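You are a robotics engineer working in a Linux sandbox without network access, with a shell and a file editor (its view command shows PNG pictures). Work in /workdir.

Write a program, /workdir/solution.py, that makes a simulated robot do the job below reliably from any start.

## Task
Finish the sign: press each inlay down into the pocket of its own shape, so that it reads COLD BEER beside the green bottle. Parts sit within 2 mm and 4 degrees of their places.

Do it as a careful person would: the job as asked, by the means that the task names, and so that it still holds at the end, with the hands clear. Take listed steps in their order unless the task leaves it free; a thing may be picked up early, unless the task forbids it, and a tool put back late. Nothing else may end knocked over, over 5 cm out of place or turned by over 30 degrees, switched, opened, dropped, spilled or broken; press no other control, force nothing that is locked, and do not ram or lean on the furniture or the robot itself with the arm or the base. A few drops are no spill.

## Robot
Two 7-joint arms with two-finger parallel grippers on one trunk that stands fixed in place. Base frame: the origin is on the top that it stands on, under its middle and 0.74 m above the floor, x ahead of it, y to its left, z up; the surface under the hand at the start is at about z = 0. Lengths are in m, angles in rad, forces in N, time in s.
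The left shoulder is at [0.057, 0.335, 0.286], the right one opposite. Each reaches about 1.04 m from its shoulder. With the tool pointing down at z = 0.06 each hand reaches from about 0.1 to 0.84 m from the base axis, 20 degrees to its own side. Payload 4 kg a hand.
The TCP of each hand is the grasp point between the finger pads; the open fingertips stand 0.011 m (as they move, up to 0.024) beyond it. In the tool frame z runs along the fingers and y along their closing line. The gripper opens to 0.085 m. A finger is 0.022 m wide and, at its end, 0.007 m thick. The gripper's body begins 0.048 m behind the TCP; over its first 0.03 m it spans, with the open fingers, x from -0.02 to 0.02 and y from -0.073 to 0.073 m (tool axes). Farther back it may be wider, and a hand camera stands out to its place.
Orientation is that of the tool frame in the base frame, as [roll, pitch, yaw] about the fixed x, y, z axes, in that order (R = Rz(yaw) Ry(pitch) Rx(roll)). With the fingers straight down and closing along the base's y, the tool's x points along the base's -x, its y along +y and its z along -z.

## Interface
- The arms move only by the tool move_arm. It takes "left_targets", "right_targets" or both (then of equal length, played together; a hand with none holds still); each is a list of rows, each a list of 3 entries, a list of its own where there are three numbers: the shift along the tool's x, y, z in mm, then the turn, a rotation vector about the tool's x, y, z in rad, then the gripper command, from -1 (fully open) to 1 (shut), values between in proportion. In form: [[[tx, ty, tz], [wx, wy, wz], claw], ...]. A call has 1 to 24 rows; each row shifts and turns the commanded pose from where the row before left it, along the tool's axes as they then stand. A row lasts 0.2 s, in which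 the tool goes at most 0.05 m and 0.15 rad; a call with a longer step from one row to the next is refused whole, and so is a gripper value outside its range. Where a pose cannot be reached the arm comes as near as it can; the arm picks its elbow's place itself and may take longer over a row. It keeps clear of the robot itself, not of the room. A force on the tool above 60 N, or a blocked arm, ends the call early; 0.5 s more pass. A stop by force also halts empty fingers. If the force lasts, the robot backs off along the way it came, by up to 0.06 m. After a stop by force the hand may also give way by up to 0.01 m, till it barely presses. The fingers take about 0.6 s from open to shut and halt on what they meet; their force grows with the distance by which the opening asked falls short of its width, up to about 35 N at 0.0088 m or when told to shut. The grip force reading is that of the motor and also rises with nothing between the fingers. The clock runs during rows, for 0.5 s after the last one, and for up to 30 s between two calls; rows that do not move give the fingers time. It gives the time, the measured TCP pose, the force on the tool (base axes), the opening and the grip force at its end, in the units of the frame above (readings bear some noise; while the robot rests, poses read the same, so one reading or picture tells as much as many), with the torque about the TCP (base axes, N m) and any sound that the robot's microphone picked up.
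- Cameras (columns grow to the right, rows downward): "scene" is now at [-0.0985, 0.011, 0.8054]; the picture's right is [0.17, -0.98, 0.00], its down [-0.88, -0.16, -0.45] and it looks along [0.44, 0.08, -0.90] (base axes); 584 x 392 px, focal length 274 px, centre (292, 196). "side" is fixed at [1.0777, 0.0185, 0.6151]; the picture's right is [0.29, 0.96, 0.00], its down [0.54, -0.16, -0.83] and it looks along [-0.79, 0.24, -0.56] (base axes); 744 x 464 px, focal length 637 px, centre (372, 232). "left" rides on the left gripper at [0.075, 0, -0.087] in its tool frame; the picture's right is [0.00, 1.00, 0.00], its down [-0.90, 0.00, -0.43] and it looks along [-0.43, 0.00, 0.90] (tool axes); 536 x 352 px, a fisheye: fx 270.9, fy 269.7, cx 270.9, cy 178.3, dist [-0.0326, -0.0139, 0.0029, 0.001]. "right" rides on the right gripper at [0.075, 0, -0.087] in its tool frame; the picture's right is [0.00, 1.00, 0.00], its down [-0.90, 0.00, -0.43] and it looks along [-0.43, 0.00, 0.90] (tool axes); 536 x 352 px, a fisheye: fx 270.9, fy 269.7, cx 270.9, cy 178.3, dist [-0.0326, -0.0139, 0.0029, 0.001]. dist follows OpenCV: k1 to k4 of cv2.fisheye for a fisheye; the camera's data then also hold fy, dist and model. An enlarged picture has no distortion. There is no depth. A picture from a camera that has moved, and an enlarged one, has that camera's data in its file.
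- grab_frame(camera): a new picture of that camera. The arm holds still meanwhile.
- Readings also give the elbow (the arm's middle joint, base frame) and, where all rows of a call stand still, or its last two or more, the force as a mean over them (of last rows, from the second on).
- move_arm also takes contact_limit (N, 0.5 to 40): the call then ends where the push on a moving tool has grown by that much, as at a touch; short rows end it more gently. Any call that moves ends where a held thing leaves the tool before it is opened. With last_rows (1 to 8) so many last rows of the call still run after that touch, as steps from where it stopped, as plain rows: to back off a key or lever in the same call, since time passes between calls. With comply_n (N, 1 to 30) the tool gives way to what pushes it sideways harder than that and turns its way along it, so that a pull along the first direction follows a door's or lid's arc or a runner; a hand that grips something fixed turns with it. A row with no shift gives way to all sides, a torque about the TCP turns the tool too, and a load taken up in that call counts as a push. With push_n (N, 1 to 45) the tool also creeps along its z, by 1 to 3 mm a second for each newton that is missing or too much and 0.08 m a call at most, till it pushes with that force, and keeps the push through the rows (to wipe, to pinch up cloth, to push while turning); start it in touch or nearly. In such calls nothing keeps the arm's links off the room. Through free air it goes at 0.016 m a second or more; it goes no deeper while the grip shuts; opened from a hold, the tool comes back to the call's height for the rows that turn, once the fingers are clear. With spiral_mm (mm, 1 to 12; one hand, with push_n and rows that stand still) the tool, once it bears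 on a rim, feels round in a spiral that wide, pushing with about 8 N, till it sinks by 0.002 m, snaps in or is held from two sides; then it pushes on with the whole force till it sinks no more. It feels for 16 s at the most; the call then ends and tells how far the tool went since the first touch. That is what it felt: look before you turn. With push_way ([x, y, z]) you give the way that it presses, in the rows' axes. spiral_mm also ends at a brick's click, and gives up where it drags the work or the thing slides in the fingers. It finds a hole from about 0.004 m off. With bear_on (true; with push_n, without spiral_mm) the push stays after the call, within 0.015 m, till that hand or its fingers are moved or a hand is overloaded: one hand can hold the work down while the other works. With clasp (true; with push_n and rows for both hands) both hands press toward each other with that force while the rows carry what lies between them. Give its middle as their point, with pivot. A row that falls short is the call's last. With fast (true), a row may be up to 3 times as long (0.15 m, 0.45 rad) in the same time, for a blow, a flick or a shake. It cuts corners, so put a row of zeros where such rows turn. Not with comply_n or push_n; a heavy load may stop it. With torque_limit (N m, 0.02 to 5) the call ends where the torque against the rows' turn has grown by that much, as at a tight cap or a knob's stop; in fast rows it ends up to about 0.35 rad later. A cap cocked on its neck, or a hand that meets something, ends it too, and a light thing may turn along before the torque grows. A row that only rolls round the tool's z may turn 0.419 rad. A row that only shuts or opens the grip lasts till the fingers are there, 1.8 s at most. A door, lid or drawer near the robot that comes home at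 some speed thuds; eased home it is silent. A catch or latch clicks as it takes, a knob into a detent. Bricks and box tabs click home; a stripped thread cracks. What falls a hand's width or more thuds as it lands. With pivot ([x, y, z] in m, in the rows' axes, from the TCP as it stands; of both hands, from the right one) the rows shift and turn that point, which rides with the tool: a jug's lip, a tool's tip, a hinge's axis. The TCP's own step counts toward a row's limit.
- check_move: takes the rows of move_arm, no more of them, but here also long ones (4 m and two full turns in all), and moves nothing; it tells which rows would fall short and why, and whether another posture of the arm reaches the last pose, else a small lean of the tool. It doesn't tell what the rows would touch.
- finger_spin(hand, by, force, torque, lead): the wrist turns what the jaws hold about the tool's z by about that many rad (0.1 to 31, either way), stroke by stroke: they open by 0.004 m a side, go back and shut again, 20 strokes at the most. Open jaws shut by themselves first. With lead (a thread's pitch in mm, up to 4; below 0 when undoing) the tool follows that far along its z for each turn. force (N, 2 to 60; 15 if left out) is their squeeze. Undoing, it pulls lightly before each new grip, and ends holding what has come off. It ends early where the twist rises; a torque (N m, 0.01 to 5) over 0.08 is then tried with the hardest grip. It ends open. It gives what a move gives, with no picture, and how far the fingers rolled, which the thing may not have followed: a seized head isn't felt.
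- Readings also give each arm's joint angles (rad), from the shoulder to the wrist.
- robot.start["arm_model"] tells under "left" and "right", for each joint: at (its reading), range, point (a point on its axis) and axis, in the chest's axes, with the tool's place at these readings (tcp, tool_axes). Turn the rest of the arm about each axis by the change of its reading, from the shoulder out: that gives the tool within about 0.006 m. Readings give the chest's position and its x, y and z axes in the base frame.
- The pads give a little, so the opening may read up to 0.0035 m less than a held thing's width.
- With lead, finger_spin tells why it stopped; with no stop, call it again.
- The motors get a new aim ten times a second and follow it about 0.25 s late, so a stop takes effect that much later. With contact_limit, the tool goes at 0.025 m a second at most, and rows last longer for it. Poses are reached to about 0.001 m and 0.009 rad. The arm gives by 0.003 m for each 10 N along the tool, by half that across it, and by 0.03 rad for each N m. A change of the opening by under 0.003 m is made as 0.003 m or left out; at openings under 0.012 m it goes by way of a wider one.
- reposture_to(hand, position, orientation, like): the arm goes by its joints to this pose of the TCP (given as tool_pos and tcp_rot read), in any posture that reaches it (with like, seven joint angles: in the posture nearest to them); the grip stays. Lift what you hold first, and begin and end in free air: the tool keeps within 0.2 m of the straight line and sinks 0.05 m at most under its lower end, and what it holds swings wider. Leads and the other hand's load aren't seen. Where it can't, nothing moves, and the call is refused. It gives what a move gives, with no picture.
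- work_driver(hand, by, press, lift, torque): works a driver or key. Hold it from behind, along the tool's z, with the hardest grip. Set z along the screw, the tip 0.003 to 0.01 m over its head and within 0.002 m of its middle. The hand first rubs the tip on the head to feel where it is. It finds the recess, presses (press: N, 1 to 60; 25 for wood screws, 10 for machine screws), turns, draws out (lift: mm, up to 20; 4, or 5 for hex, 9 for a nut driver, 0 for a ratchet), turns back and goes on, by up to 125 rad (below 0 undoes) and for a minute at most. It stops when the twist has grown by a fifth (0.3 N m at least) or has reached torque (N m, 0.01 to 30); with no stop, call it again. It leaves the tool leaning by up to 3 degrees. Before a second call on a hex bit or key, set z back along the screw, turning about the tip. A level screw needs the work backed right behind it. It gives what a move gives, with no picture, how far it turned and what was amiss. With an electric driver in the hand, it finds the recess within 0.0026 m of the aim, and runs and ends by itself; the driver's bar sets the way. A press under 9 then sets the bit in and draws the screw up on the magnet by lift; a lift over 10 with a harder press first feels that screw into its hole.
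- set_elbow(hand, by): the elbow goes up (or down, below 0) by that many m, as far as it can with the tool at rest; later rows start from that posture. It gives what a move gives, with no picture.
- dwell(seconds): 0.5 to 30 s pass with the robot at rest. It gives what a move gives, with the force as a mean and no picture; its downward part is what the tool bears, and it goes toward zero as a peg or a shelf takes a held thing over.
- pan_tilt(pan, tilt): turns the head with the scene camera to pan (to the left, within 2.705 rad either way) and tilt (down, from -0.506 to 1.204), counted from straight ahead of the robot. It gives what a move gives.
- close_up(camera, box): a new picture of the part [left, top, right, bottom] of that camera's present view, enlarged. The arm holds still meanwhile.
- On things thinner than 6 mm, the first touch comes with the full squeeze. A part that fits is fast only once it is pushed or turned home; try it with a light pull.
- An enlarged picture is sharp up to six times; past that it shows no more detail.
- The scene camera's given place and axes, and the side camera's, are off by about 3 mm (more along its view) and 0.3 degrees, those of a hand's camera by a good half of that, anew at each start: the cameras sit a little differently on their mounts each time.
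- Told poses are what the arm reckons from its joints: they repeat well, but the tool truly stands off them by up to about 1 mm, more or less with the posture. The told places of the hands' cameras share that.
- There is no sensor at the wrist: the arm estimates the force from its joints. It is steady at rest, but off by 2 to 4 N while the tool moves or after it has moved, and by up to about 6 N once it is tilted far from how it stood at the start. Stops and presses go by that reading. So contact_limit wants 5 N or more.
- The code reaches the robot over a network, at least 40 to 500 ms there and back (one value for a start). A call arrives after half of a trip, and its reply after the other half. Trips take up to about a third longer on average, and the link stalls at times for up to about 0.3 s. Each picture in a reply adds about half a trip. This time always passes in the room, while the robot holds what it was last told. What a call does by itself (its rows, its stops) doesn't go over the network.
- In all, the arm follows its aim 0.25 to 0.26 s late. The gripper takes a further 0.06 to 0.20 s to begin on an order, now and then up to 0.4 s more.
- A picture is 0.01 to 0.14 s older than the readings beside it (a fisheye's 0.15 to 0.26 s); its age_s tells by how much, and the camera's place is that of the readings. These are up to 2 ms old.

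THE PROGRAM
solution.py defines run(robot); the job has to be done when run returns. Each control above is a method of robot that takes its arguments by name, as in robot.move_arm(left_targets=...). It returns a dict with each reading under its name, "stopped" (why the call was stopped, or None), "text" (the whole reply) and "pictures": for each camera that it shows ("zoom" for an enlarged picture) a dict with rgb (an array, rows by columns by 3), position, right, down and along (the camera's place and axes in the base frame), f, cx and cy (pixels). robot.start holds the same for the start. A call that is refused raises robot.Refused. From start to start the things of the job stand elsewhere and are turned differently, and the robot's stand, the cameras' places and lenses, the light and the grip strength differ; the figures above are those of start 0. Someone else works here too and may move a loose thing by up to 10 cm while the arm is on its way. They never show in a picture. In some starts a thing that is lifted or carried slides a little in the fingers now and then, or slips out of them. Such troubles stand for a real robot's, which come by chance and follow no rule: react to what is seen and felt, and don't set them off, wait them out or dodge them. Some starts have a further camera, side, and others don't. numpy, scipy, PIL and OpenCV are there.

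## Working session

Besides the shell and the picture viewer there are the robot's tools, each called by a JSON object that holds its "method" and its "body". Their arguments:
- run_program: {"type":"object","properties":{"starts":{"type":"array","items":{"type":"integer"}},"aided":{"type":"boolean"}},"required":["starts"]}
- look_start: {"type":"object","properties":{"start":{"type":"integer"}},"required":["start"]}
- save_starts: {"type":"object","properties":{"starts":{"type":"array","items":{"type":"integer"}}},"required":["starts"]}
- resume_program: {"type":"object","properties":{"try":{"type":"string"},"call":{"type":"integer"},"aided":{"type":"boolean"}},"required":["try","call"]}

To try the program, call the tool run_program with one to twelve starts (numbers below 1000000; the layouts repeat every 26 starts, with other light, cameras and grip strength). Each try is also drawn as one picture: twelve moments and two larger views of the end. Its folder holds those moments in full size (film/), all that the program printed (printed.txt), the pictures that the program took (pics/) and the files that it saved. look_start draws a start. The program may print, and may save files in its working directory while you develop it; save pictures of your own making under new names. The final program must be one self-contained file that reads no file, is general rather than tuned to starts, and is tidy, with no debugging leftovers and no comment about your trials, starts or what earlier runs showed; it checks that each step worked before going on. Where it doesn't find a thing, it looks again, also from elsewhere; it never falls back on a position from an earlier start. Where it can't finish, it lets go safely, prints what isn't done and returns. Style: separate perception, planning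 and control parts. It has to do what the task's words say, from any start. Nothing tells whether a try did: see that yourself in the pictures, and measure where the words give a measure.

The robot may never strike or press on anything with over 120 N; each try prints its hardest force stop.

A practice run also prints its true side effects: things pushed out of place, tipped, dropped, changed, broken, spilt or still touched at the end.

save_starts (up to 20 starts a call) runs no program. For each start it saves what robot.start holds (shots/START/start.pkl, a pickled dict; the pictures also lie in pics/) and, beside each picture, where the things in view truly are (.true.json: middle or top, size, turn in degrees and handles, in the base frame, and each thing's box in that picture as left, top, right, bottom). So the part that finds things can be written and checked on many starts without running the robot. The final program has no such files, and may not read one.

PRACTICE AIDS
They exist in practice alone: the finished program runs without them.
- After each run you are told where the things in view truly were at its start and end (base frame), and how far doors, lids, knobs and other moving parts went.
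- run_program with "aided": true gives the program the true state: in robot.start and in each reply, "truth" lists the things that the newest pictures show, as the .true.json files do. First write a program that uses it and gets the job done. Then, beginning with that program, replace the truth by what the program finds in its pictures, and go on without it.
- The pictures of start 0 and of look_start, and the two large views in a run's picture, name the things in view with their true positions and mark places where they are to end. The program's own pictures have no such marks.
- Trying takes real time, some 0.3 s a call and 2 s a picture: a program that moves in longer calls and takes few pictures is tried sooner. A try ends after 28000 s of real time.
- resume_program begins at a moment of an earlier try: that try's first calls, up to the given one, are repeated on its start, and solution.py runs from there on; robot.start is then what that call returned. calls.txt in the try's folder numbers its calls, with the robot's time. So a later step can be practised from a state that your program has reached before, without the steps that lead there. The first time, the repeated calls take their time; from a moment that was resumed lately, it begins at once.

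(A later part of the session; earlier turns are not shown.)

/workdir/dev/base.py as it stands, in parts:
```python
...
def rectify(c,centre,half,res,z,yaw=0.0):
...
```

View /workdir/m1.png

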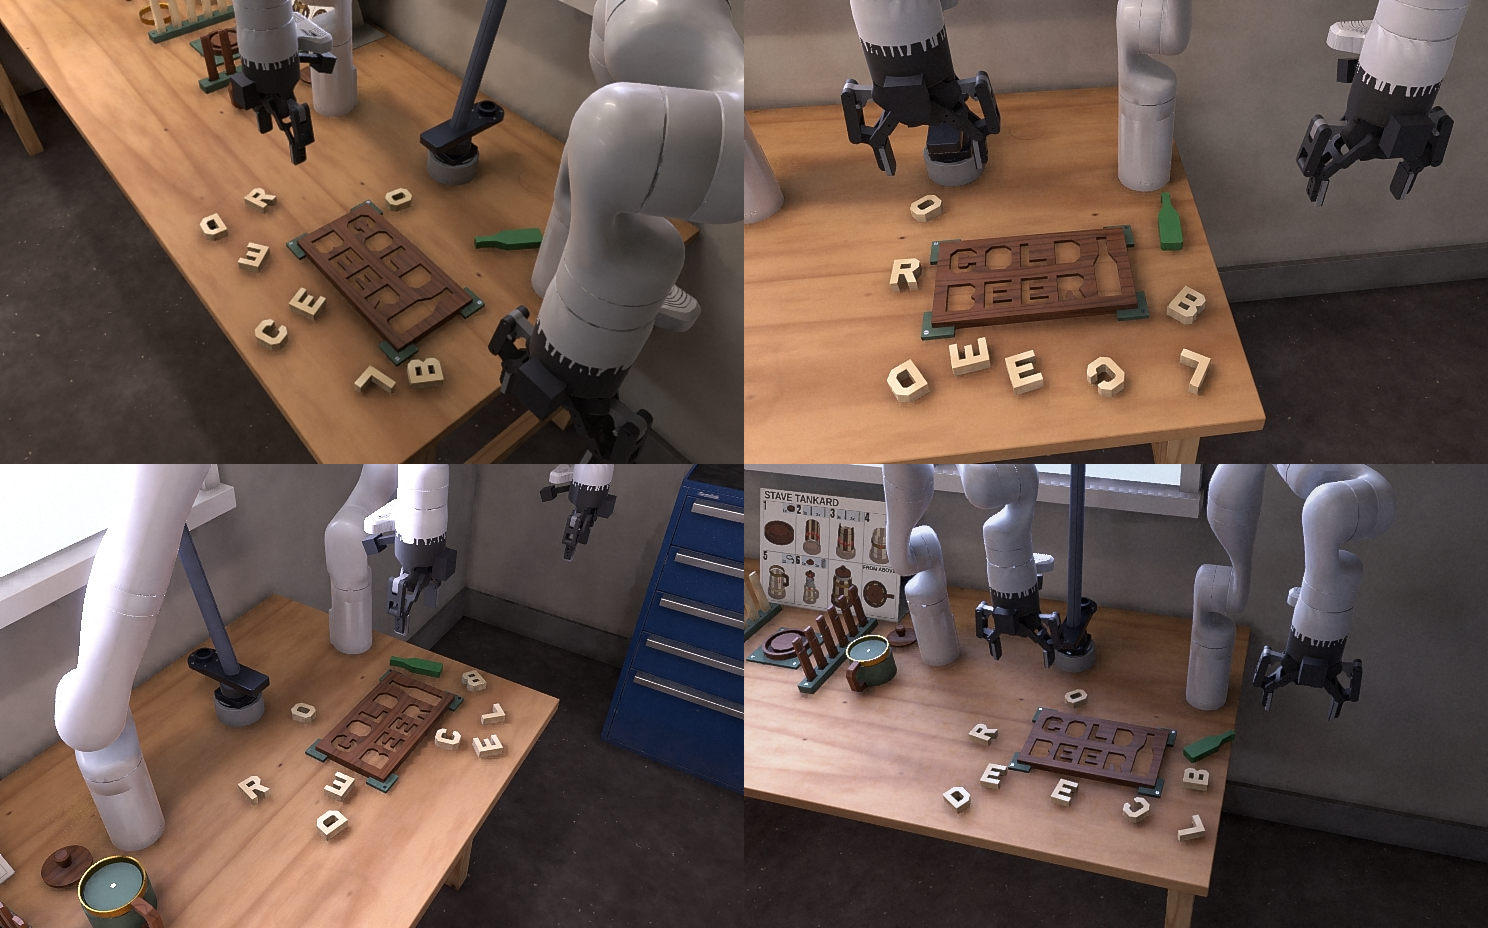

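```bash
cd /workdir; cat > dev/geo0.py <<'EOF'
import numpy as np, cv2
from scipy.spatial.transform import Rotation as Rot
from scipy.ndimage import map_coordinates, gaussian_filter
OUT={
'C':[[(9,0),(29,0),(38,9),(38,17),(27,17),(27,14),(24,11),(14,11),(11,14),(11,34),(14,37),(24,37),(27,34),(27,31),(38,31),(38,39),(29,48),(9,48),(0,39),(0,9)]],
'O':[[(9,0),(29,0),(38,9),(38,39),(29,48),(9,48),(0,39),(0,9)],[(14,11),(11,14),(11,34),(14,37),(24,37),(27,34),(27,14),(24,11)]],
'L':[[(0,0),(38,0),(38,12),(12,12),(12,48),(0,48)]],
'D':[[(0,0),(27,0),(38,11),(38,37),(27,48),(0,48)],[(11,11),(11,37),(23,37),(27,33),(27,15),(23,11)]],
'B':[[(0,0),(31,0),(38,7),(38,18),(32,24),(38,30),(38,41),(31,48),(0,48)],[(11,10),(11,19),(26,19),(26,10)],[(11,29),(11,38),(26,38),(26,29)]],
'E':[[(0,0),(38,0),(38,10.5),(11,10.5),(11,19),(31,19),(31,29),(11,29),(11,37.5),(38,37.5),(38,48),(0,48)]],
'R':[[(0,0),(11,0),(11,18),(18,18),(26,0),(38,0),(29.5,20.5),(38,30),(38,41),(31,48),(0,48)],[(11,28),(11,38),(26,38),(26,28)]],
'bottle':[[(3,0),(31,0),(34,3),(34,68),(23.5,87),(23,112),(24.5,113),(24.5,120),(9.5,120),(9.5,113),(11,112),(10.5,87),(0,68),(0,3)]],
}
SH={k:[(np.array(r,float)-np.max(v[0],0)/2)/1000 for r in v] for k,v in OUT.items()}
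POCK=[('C',-104,36),('O',-54,36),('L',-4,36),('D',46,36),('B',-104,-36),('E',-54,-36),('E',-4,-36),('R',46,-36),('bottle',106,0)]
def samples(rings,step=0.001,margin=0.0012):
    P=[];N=[];I=[];k=0
    for r in rings:
        for a,b in zip(r,np.roll(r,-1,0)):
            L=np.linalg.norm(b-a); t=(b-a)/L; n=int((L-2*margin)/step)+1
            if L>2*margin:
                s=L/2+(np.arange(n)-(n-1)/2)*step
                P.append(a+s[:,None]*t); N.append(np.tile([t[1],-t[0]],(n,1))); I+= [k]*n
            k+=1
    return np.vstack(P),np.vstack(N),np.array(I)
def camT(c):
    T=np.eye(4); M=np.c_[c['right'],c['down'],c['along']]; T[:3,:3]=Rot.from_matrix(M).as_matrix(); T[:3,3]=c['position']; return T
def se3(v):
    T=np.eye(4); T[:3,:3]=Rot.from_rotvec(v[3:6]).as_matrix(); T[:3,3]=v[:3]; return T
def app(T,P): return P@T[:3,:3].T+T[:3,3]
def pix(c,Q): return np.c_[c['cx']+c['f']*Q[:,0]/Q[:,2]-.5,c['cy']+c['f']*Q[:,1]/Q[:,2]-.5]
def search(img,c,M,P,N,reach):
    """M: object->camera. looks for bright(-N side) -> dark (+N side)"""
    Tn=np.c_[-N[:,1],N[:,0],N[:,2]*0]
    q=pix(c,app(M,P)); t=pix(c,app(M,P+Tn*1e-4))-q; t/=np.linalg.norm(t,axis=1)[:,None]
    n=np.c_[t[:,1],-t[:,0]]; sg=np.sign(((pix(c,app(M,P+N*1e-4))-q)*n).sum(1)); n*=sg[:,None]
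    s=np.arange(-reach-1,reach+1.01,0.5)
    prof=0
    for k in(-2,-1,0,1,2):
        X=q[:,None,:]+s[None,:,None]*n[:,None,:]+k*t[:,None,:]
        prof=prof+map_coordinates(img,[X[...,1],X[...,0]],order=1,mode='nearest')/5
    g=prof[:,:-2]-prof[:,2:]
    j=np.clip(g.argmax(1),1,g.shape[1]-2); i=np.arange(len(j))
    a,b,d=g[i,j-1],g[i,j],g[i,j+1]
    off=s[j+1]+0.5*np.clip(0.5*(a-d)/np.minimum(a-2*b+d,-1e-9),-1,1)
    ok=(b>0.04)&(b>=a)&(b>=d)&(q>reach+3).all(1)&(q[:,0]<img.shape[1]-reach-4)&(q[:,1]<img.shape[0]-reach-4)
    return q+off[:,None]*n,n,ok,b
EOF
cat > dev/ba.py <<'EOF'
import sys,pickle,re; sys.path.insert(0,'dev')
from geo0 import *
from scipy.optimize import least_squares
np.set_printoptions(precision=3,suppress=True,linewidth=200)
L4=pickle.load(open('runs/004_start0/log.pkl','rb')); L3=pickle.load(open('runs/003_start0/log.pkl','rb'))
V=[(p,t) for n,p,t in L4 if n in('board','oblall')]+[(p,t) for n,th,p,t in L3 if n=='pocket']
for p,t in V[::3]:
    tp=eval(re.search(r'right_tool_pos: (.*)',t)[1]); R=Rot.from_euler('xyz',eval(re.search(r'right_tcp_rot: (.*)',t)[1])).as_matrix()
    print('mount',1000*R.T@(p['position']-tp),R.T@p['along'])
P=[];N=[];K=[];E=[]
for k,(n,x,y) in enumerate(POCK):
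    a,b,i=samples(SH[n][:1]); P.append(a+[x/1e3,y/1e3]);N.append(b);K+=[k]*len(a);E+=list(i)
P=np.vstack(P);N=np.vstack(N);K=np.array(K);E=np.array(E); N3=np.c_[N,0*K]
B=se3([0.285,0.13,0.018,0,0,np.pi/2])
def pts(g,floor):
    off=np.where(floor,g[0],g[1]); 
    return np.c_[P+N*off[:,None],np.where(floor,-g[2],-0.0002)]
g=np.array([0.0002,0.0008,0.006]); mount=np.array([0,0,-0.004,0,0,0.]); D=np.zeros((len(V),6))
imgs=[np.log(gaussian_filter(p['rgb'][:,:,1].astype(float),0.7)+8) for p,t in V]
def Mof(i,mount,d): return se3(d)@np.linalg.inv(camT(V[i][0])@se3(mount))@B
for it,reach in enumerate((12,8,5,3,2,2)):
    obs=[]
    for i,(p,t) in enumerate(V):
        M=Mof(i,mount,D[i]); C=np.linalg.inv(M)[:3,3]
        slope=((C[:2]-P)*-N).sum(1)/C[2]
        floor=slope>-0.1
        m,n,ok,b=search(imgs[i],p,M,pts(g,floor),N3,reach)
        ok&=(slope>0.0)|(slope<-0.2)
        obs.append((m,n,ok,floor))
    def res(x,full=False):
        out=[]
        for i,(m,n,ok,floor) in enumerate(obs):
            M=Mof(i,x[3:9],x[9+6*i:15+6*i] if it>1 else np.zeros(6))
            Q=app(M,pts(x[:3],floor)[ok])
            out.append(((pix(V[i][0],Q)-m[ok])*n[ok]).sum(1)*(Q[:,2]/V[i][0]['f']*1000 if full else 1))
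        if full: return out
        return np.concatenate(out+[(x[9:].reshape(-1,6)/[.0005,.0005,.0005,.002,.002,.002]).ravel()*0.5]) if it>1 else np.concatenate(out)
    x0=np.r_[g,mount,D.ravel()] if it>1 else np.r_[g,mount]
    s=least_squares(res,x0,loss='cauchy',f_scale=max(reach/4,0.4),x_scale=1e-3,max_nfev=8)
    g,mount=s.x[:3],s.x[3:9]
    if it>1: D=s.x[9:].reshape(-1,6)
    print(it,g*1000,mount*1000,np.median(abs(s.fun)),flush=True)
print(D*1000)
r=res(s.x,True)
R=np.concatenate(r); k=np.concatenate([K[o[2]] for o in obs]); e=np.concatenate([E[o[2]] for o in obs]); f=np.concatenate([o[3][o[2]] for o in obs])
for kk,(n,x,y) in enumerate(POCK):
    print(n,' '.join('%s:%.2f/%.2f'%(OUT[n][0][ee],-np.median(R[(k==kk)&(e==ee)&f]),-np.median(R[(k==kk)&(e==ee)&~f])) for ee in np.unique(e[k==kk])))
pickle.dump((g,mount,D),open('dev/ba.pkl','wb'))
EOF
time python3 dev/ba.py 2>&1 | grep -v -i warn
```

```text
mount [ 74.54   -0.081 -86.724] [-0.429  0.001  0.903]
mount [ 74.526   0.028 -86.752] [-0.43  -0.003  0.903]
mount [ 74.686   0.179 -87.149] [-0.43   0.     0.903]
mount [ 74.9     0.577 -87.101] [-0.431  0.001  0.902]
mount [ 74.926  -0.124 -87.15 ] [-0.43   0.001  0.903]
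mount [ 76.333   0.27  -86.747] [-0.431  0.001  0.902]
mount [ 75.687  -0.218 -86.222] [-0.431  0.001  0.902]
mount [ 75.     -0.332 -86.501] [-0.43  -0.001  0.903]
mount [ 75.099  -0.682 -86.301] [-0.43  -0.     0.903]
mount [ 75.1    -0.218 -86.5  ] [-0.43  -0.001  0.903]
mount [ 74.6     0.133 -86.8  ] [-0.43   0.     0.903]
0 [-0.123 -0.126  3.292] [ 0.389 -0.523 -4.582 -9.002 -5.202  3.474] 2.6055238119934314
1 [-0.167 -0.336  3.007] [ 0.416 -0.587 -4.701 -9.61  -5.375  3.886] 2.0973891172352572
2 [-0.108  0.051  3.896] [ 0.319 -0.647 -4.608 -9.039 -4.262  2.392] 0.4396066796493939
3 [-0.11   0.346  4.527] [-0.526 -0.4   -4.061 -6.04  -1.419  2.315] 0.2366427529392333
4 [-0.108  0.398  4.614] [-0.622 -0.312 -3.967 -5.295 -0.905  2.58 ] 0.18238564564867724
5 [-0.093  0.384  4.617] [-0.3   -0.24  -3.903 -3.496  0.711  3.025] 0.16068230918922355
  return _methods._mean(a, axis=axis, dtype=dtype,
  ret = ret.dtype.type(ret / rcount)
[[  0.      0.243   0.022  -0.504  -0.111   0.519]
 [  0.118  -0.145   0.766  -0.452  -2.032  -0.688]
 [  0.614   0.374  -0.16   -0.614   3.549   0.689]
 [  2.148   1.514  -0.225   1.065  -3.625  -0.487]
 [ -0.37   -0.329   0.87    1.015   2.527   0.66 ]
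 [ -0.024  -1.114   0.021  -4.051   2.386  -1.509]
 [  0.135   0.312  -0.42    0.267   3.257   0.593]
 [  0.092  -3.719  -0.561 -10.155   5.544   3.299]
 [ -0.26   -1.322   0.884   0.232   3.495   1.075]
 [  1.079   0.21   -0.068  -0.776   1.685   0.901]
 [  1.545  -0.646  -0.647   2.185  -1.131   0.235]
 [  0.765  -1.704   0.269  -6.087   0.037   0.62 ]
 [  0.81   -0.55   -0.941  -0.226   0.203   0.741]
 [ -0.341  -1.018  -0.212  -0.675   2.538  -0.864]
 [ -0.236  -1.68   -0.677   1.465  -0.202  -0.652]
 [ -0.607  -1.88   -0.981   0.696   3.313   2.571]
 [ -0.808  -0.898  -0.31    1.428   3.721   2.087]
 [ -0.034   1.49    0.71    4.238  -3.788  -0.749]
 [ -0.668   0.23    1.344  -0.841  -0.594  -0.17 ]
 [  0.03   -0.075   0.654  -1.295  -1.812   0.271]
 [  0.37    0.717   0.501   2.954  -4.793  -0.759]
 [ -0.289  -0.019   0.417   0.804  -1.734   0.087]
 [  0.032   0.014  -0.006   0.456   1.513  -0.243]
 [  0.      0.051   0.008  -0.853  -6.909  -4.589]
 [  0.528   0.338  -0.78   -0.63   -0.083  -2.296]
 [ -2.3     0.106   0.229  -0.328  -0.139  -0.245]
 [  1.035   3.233   0.964  26.75   -5.091   0.193]
 [  0.      0.258  -0.241   0.295  -3.115  -1.221]
 [  2.422   0.004  -0.367  -1.069 -12.439  -3.136]
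 [ -0.371   3.784   0.346  28.895  -0.543  -0.2  ]
 [ -0.77   -0.215   1.221  -0.32    0.323   0.366]]
C (9, 0):-0.07/-0.16 (29, 0):-0.07/0.03 (38, 9):-0.06/-0.09 (38, 17):-0.03/nan (27, 17):0.04/nan (27, 14):0.13/nan (24, 11):0.06/0.12 (14, 11):-0.05/0.08 (11, 14):nan/-0.01 (11, 34):nan/0.04 (14, 37):0.18/0.06 (24, 37):0.06/0.10 (27, 34):0.05/nan (27, 31):0.13/0.03 (38, 31):-0.06/-0.33 (38, 39):-0.07/-0.14 (29, 48):0.03/nan (9, 48):0.05/nan (0, 39):-0.00/nan (0, 9):-0.02/nan
O (9, 0):-0.03/0.10 (29, 0):0.03/1.08 (38, 9):-0.04/nan (38, 39):-0.01/0.46 (29, 48):-0.04/nan (9, 48):-0.04/nan (0, 39):-0.07/-0.26 (0, 9):-0.24/nan
L (0, 0):-0.10/-0.01 (38, 0):1.25/nan (38, 12):0.02/0.05 (12, 48):-0.06/nan
D (0, 0):-0.13/0.04 (27, 0):1.04/-0.66 (38, 11):-0.10/nan (38, 37):0.88/nan (27, 48):0.01/nan (0, 48):nan/-0.76
B (0, 0):0.01/nan (31, 0):-0.15/-0.42 (38, 7):-0.13/0.02 (38, 18):nan/0.03 (32, 24):-0.09/0.05 (38, 30):-0.12/-0.04 (38, 41):nan/-0.01 (31, 48):0.01/-0.06 (0, 48):-0.01/nan
E (0, 0):-0.02/nan (38, 0):-0.14/1.17 (38, 10.5):nan/-0.18 (11, 10.5):0.13/1.62 (11, 19):0.04/nan (31, 19):-0.27/1.10 (31, 29):nan/0.05 (11, 29):0.07/nan (11, 37.5):0.01/nan (38, 37.5):-0.13/1.21 (38, 48):0.03/-0.06 (0, 48):-0.11/-0.18
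E (0, 0):0.02/nan (38, 0):0.30/nan (38, 10.5):nan/0.07 (11, 19):0.06/nan (31, 29):nan/-0.09 (11, 37.5):0.07/nan (38, 48):0.02/-0.08
R (0, 0):-0.12/nan (11, 0):1.09/nan (11, 18):0.18/nan (18, 18):-1.02/1.24 (26, 0):-0.02/nan (38, 30):1.30/nan (38, 41):-0.16/nan (31, 48):0.03/0.02
bottle (3, 0):0.00/nan (31, 0):0.04/nan (34, 3):-0.02/nan (34, 68):-0.37/nan (23.5, 87):0.21/nan (24.5, 113):-0.09/nan (24.5, 120):0.03/nan (9.5, 120):-0.05/-0.93 (11, 112):0.20/0.14 (10.5, 87):-0.32/-0.24 (0, 68):0.00/-0.05 (0, 3):-0.22/nan
real	0m35.453s
user	0m42.563s
sys	0m0.655s
```

```bash
cd /workdir; cat > dev/v2.py <<'EOF'
import sys; sys.path.insert(0,'dev')
from base import *
from geo0 import *
L=pickle.load(open('runs/002_start0/log.pkl','rb'))
def conv(p):
    q=dict(p); q['position']=p['position']-0.004*p['along']; return q
W=None
ims=[rectify(conv(p),[0.285,0.13],(0.15,0.085),0.00015,0.018,np.pi/2) for t,b,p,r in L[1:7]]
im=np.max(ims,0)[:,:,::-1].copy()
im=np.clip(im*1.6,0,255).astype(np.uint8)
for n,x,y in POCK:
    q=SH[n][0]*1000+[x,y]
    cv2.polylines(im,[np.int32(np.c_[(q[:,0]+150)/.15,(85-q[:,1])/.15])],True,(0,255,0),1)
cv2.rectangle(im,(int(8/.15),int(6/.15)),(int(292/.15),int(164/.15)),(0,255,0),1)
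cv2.imwrite('m1.png',im)
EOF
python3 dev/v2.py
```

```text
(no output)
```

View /workdir/m1.png

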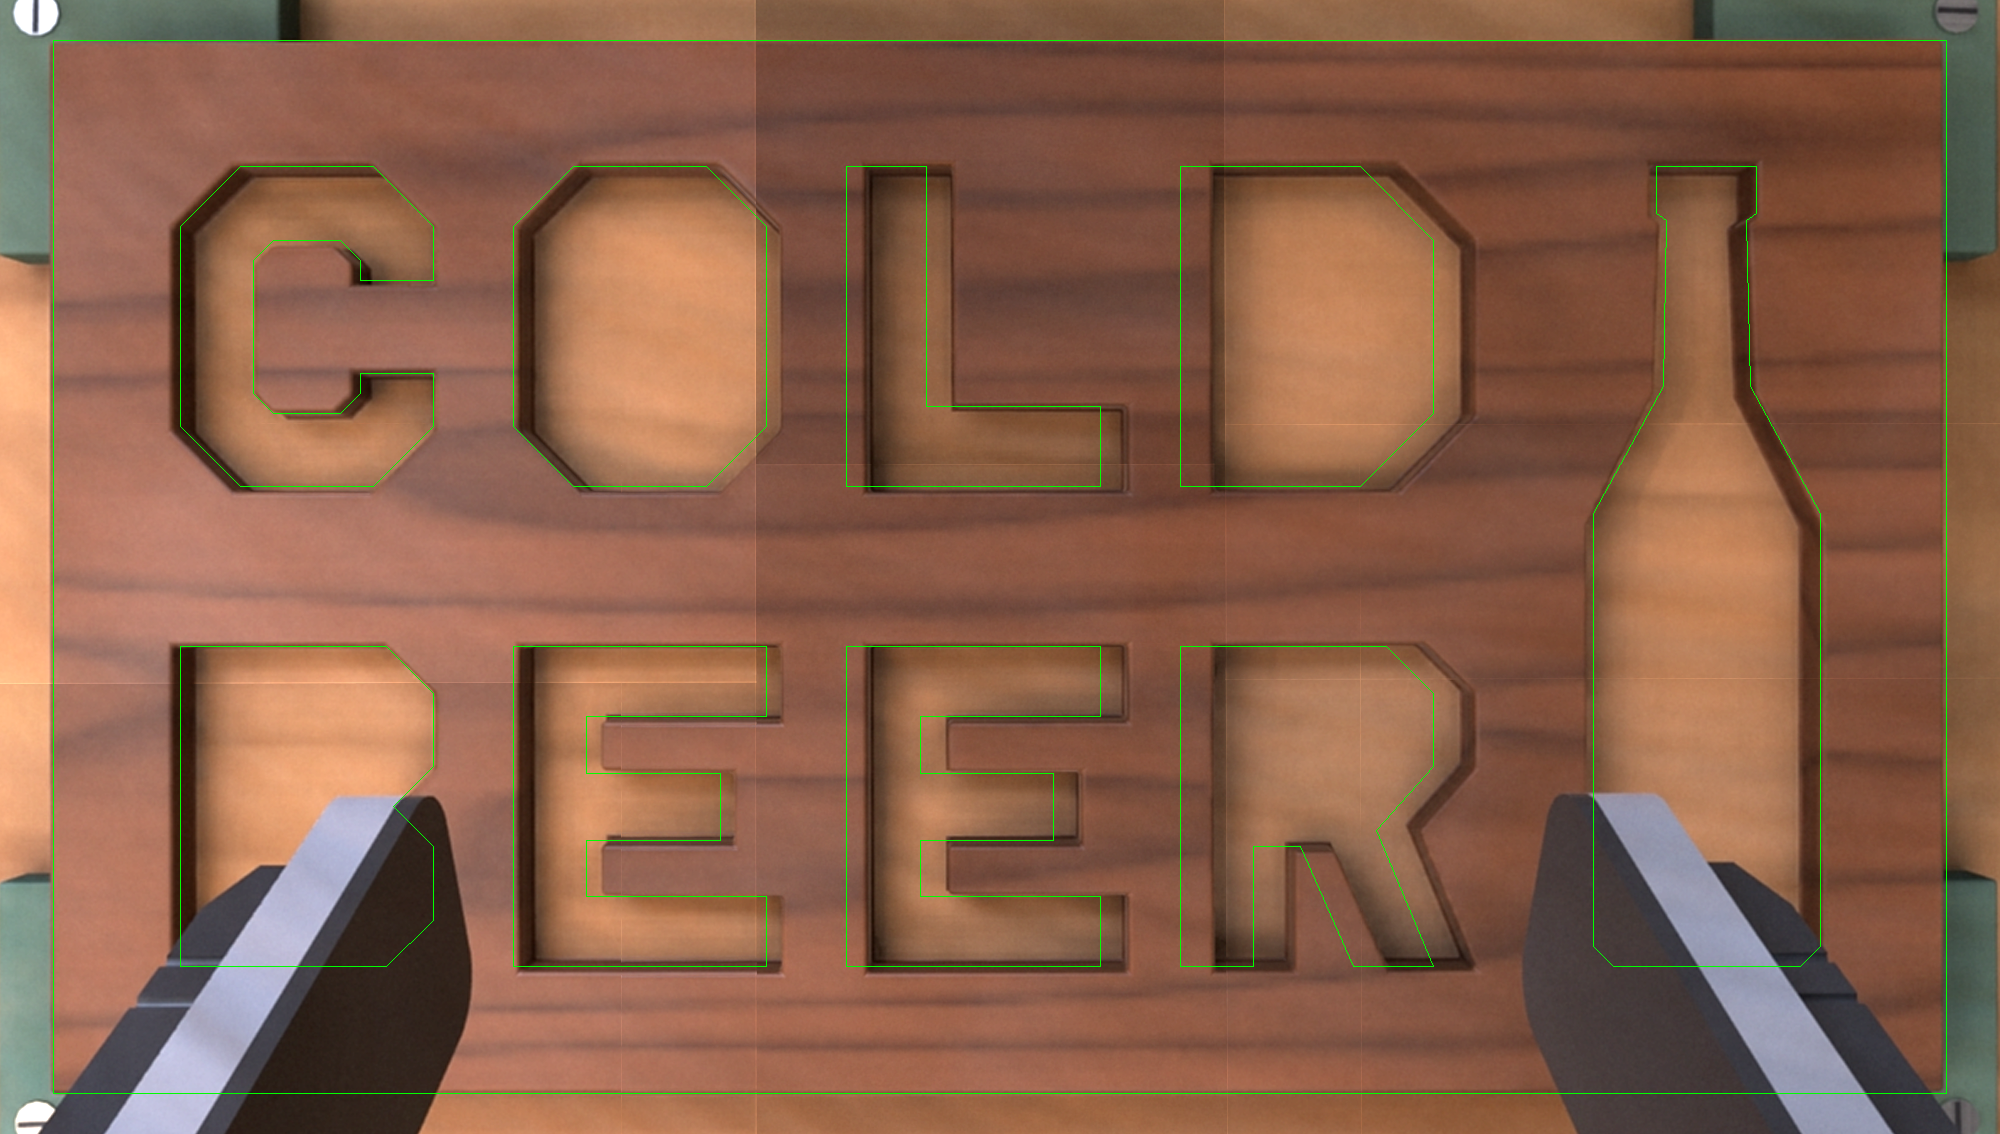

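```bash
cd /workdir; sed -i "s/^POCK=.*/POCK=[('C',-104,36),('O',-52,36),('L',0,36),('D',52,36),('B',-104,-36),('E',-52,-36),('E',0,-36),('R',52,-36),('bottle',106,0)]/; s/(34,68),(23.5,87),(23,112)/(34,67),(23.5,86),(23,112)/; s/(10.5,87),(0,68)/(10.5,86),(0,67)/" dev/geo0.py; sed -i 's/^g=np.array.*mount=/g=np.array([0.0,0.0005,0.005]); mount=/' dev/ba.py; python3 dev/ba.py 2>&1 | grep -v -i -e warn -e mount
```

```text
0 [-0.005  0.119  4.206] [ 0.575 -0.419 -4.77  -7.286 -3.879  2.776] 1.3410339910485791
1 [0.021 0.182 4.455] [ 0.655 -0.561 -4.753 -7.552 -4.215  2.929] 1.2601650456883917
2 [-0.079  0.501  4.914] [ 0.449 -0.657 -4.019 -6.82  -3.16   2.068] 0.2467155399359804
3 [-0.072  0.499  4.906] [ 0.137 -0.328 -3.986 -4.95  -1.288  2.251] 0.18348592501160757
4 [-0.071  0.501  4.949] [-0.081  0.144 -3.714 -2.374 -0.472  2.668] 0.14925919901482704
5 [-0.074  0.507  4.953] [-0.083  0.054 -3.716 -2.619 -0.257  2.63 ] 0.14741244391508737
  return _methods._mean(a, axis=axis, dtype=dtype,
  ret = ret.dtype.type(ret / rcount)
[[ -0.01   -0.221   1.009  -6.92   -1.637   0.238]
 [  0.326   0.127   0.741  -0.43   -3.436  -1.234]
 [  0.607   0.592  -0.201  -1.021   4.473   0.37 ]
 [  0.242   1.233  -0.288  -0.859  -4.104   0.008]
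 [ -0.098  -0.395   0.803  -0.096   1.666   0.021]
 [  0.208  -0.828   0.026  -4.25    0.918  -1.53 ]
 [  0.178   0.615  -0.478   0.654   3.6     0.998]
 [  0.208  -1.249   0.134  -6.994   0.504   1.405]
 [ -0.126  -0.641   0.694   1.794   2.711   0.643]
 [  1.21    0.844  -0.065   1.223   1.076   1.089]
 [  1.51   -0.071  -0.658   4.258  -0.5     0.276]
 [  0.693  -1.422   0.28   -5.722   0.241   0.842]
 [  0.427  -0.052  -1.1     0.641   1.596   1.039]
 [  0.003  -0.712  -0.183  -0.334   1.247  -1.102]
 [  0.202  -1.357  -0.711   1.749  -2.907  -1.837]
 [ -0.379  -1.579  -1.005   1.192   2.392   2.185]
 [ -0.339  -0.811  -0.47    0.765   1.74    1.115]
 [ -1.125  -0.006  -0.159   2.118  -3.042  -0.763]
 [ -0.723   0.142   1.058  -2.953  -0.085  -0.874]
 [  0.352   0.58    0.573   0.355  -3.039  -0.4  ]
 [ -0.616   0.145  -0.299  -0.411  -1.04   -0.077]
 [  0.04    0.438   0.476   2.136  -3.889   0.446]
 [ -0.518   0.108  -0.004  -0.603   0.858  -0.162]
 [ -0.477  -1.505   0.259 -13.252  -0.537  -3.561]
 [  0.056  -0.038  -0.869  -5.244  -2.063  -2.632]
 [ -0.152   0.395   0.114  -0.388   0.088  -0.327]
 [ -0.364   0.977   0.45    8.662  -0.21    0.778]
 [ -0.097   0.051   0.232  -2.411  -4.907  -2.208]
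 [  1.277  -1.185  -0.754 -11.734 -10.874  -3.539]
 [ -0.295 -10.631  -4.774  -0.284  -0.662   0.362]
 [ -1.926   0.152   1.399   0.527   8.5     3.793]]
C (9, 0):-0.06/-0.14 (29, 0):-0.14/0.03 (38, 9):-0.24/0.08 (38, 17):-0.05/nan (27, 17):0.01/nan (27, 14):0.13/nan (24, 11):0.01/0.05 (14, 11):-0.02/0.06 (11, 14):nan/0.02 (11, 34):nan/0.12 (14, 37):0.14/0.02 (24, 37):0.04/-0.02 (27, 34):0.02/nan (27, 31):0.08/0.03 (38, 31):-0.20/0.07 (38, 39):-0.05/-0.05 (29, 48):0.03/nan (9, 48):0.04/nan (0, 39):-0.02/nan (0, 9):-0.04/nan
O (9, 0):-0.05/0.07 (29, 0):-0.01/-0.09 (38, 9):-0.05/0.04 (38, 39):-0.01/-0.05 (29, 48):-0.03/nan (9, 48):-0.00/nan (0, 39):-0.02/-0.29 (0, 9):-0.04/-0.02
L (0, 0):-0.12/0.04 (38, 0):-0.03/-0.04 (38, 12):0.00/-0.08 (12, 12):0.01/-0.02 (12, 48):-0.06/nan (0, 48):-0.00/-0.10
D (0, 0):-0.13/-0.04 (27, 0):-0.06/-0.01 (38, 11):-0.08/0.00 (38, 37):-0.03/nan (27, 48):0.01/nan (0, 48):-0.03/-0.04
B (0, 0):0.02/nan (31, 0):-0.11/-0.20 (38, 7):-0.14/0.07 (38, 18):nan/0.09 (32, 24):-0.05/0.09 (38, 30):-0.12/0.04 (38, 41):-0.00/0.01 (31, 48):-0.00/-0.16 (0, 48):-0.03/nan
E (0, 0):0.00/nan (38, 0):-0.13/0.09 (38, 10.5):nan/-0.23 (11, 10.5):0.03/0.11 (11, 19):0.04/nan (31, 19):-0.12/-0.07 (31, 29):nan/-0.01 (11, 29):0.01/0.20 (11, 37.5):-0.01/nan (38, 37.5):-0.11/-0.02 (38, 48):0.03/-0.16 (0, 48):-0.00/-0.05
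E (0, 0):0.03/nan (38, 0):-0.04/nan (38, 10.5):nan/0.06 (11, 10.5):0.03/0.08 (11, 19):0.05/nan (31, 19):-0.06/0.03 (31, 29):nan/-0.21 (11, 29):0.04/0.02 (11, 37.5):0.03/nan (38, 37.5):-0.05/-0.04 (38, 48):0.04/-0.11 (0, 48):0.01/-0.07
R (0, 0):0.02/nan (11, 0):-0.03/-0.02 (11, 18):0.12/nan (18, 18):0.01/-0.03 (26, 0):0.03/nan (38, 0):0.03/0.00 (29.5, 20.5):-0.05/nan (38, 30):-0.08/0.04 (38, 41):-0.07/0.03 (31, 48):0.03/-0.03 (0, 48):-0.01/0.01
bottle (3, 0):-0.01/nan (31, 0):-0.00/nan (34, 3):-0.04/nan (34, 67):0.02/nan (23.5, 86):0.22/nan (24.5, 113):-0.06/nan (24.5, 120):-0.03/nan (9.5, 120):nan/-1.13 (11, 112):-0.01/0.05 (10.5, 86):0.03/0.00 (0, 67):-0.01/-0.07 (0, 3):-0.19/nan
```

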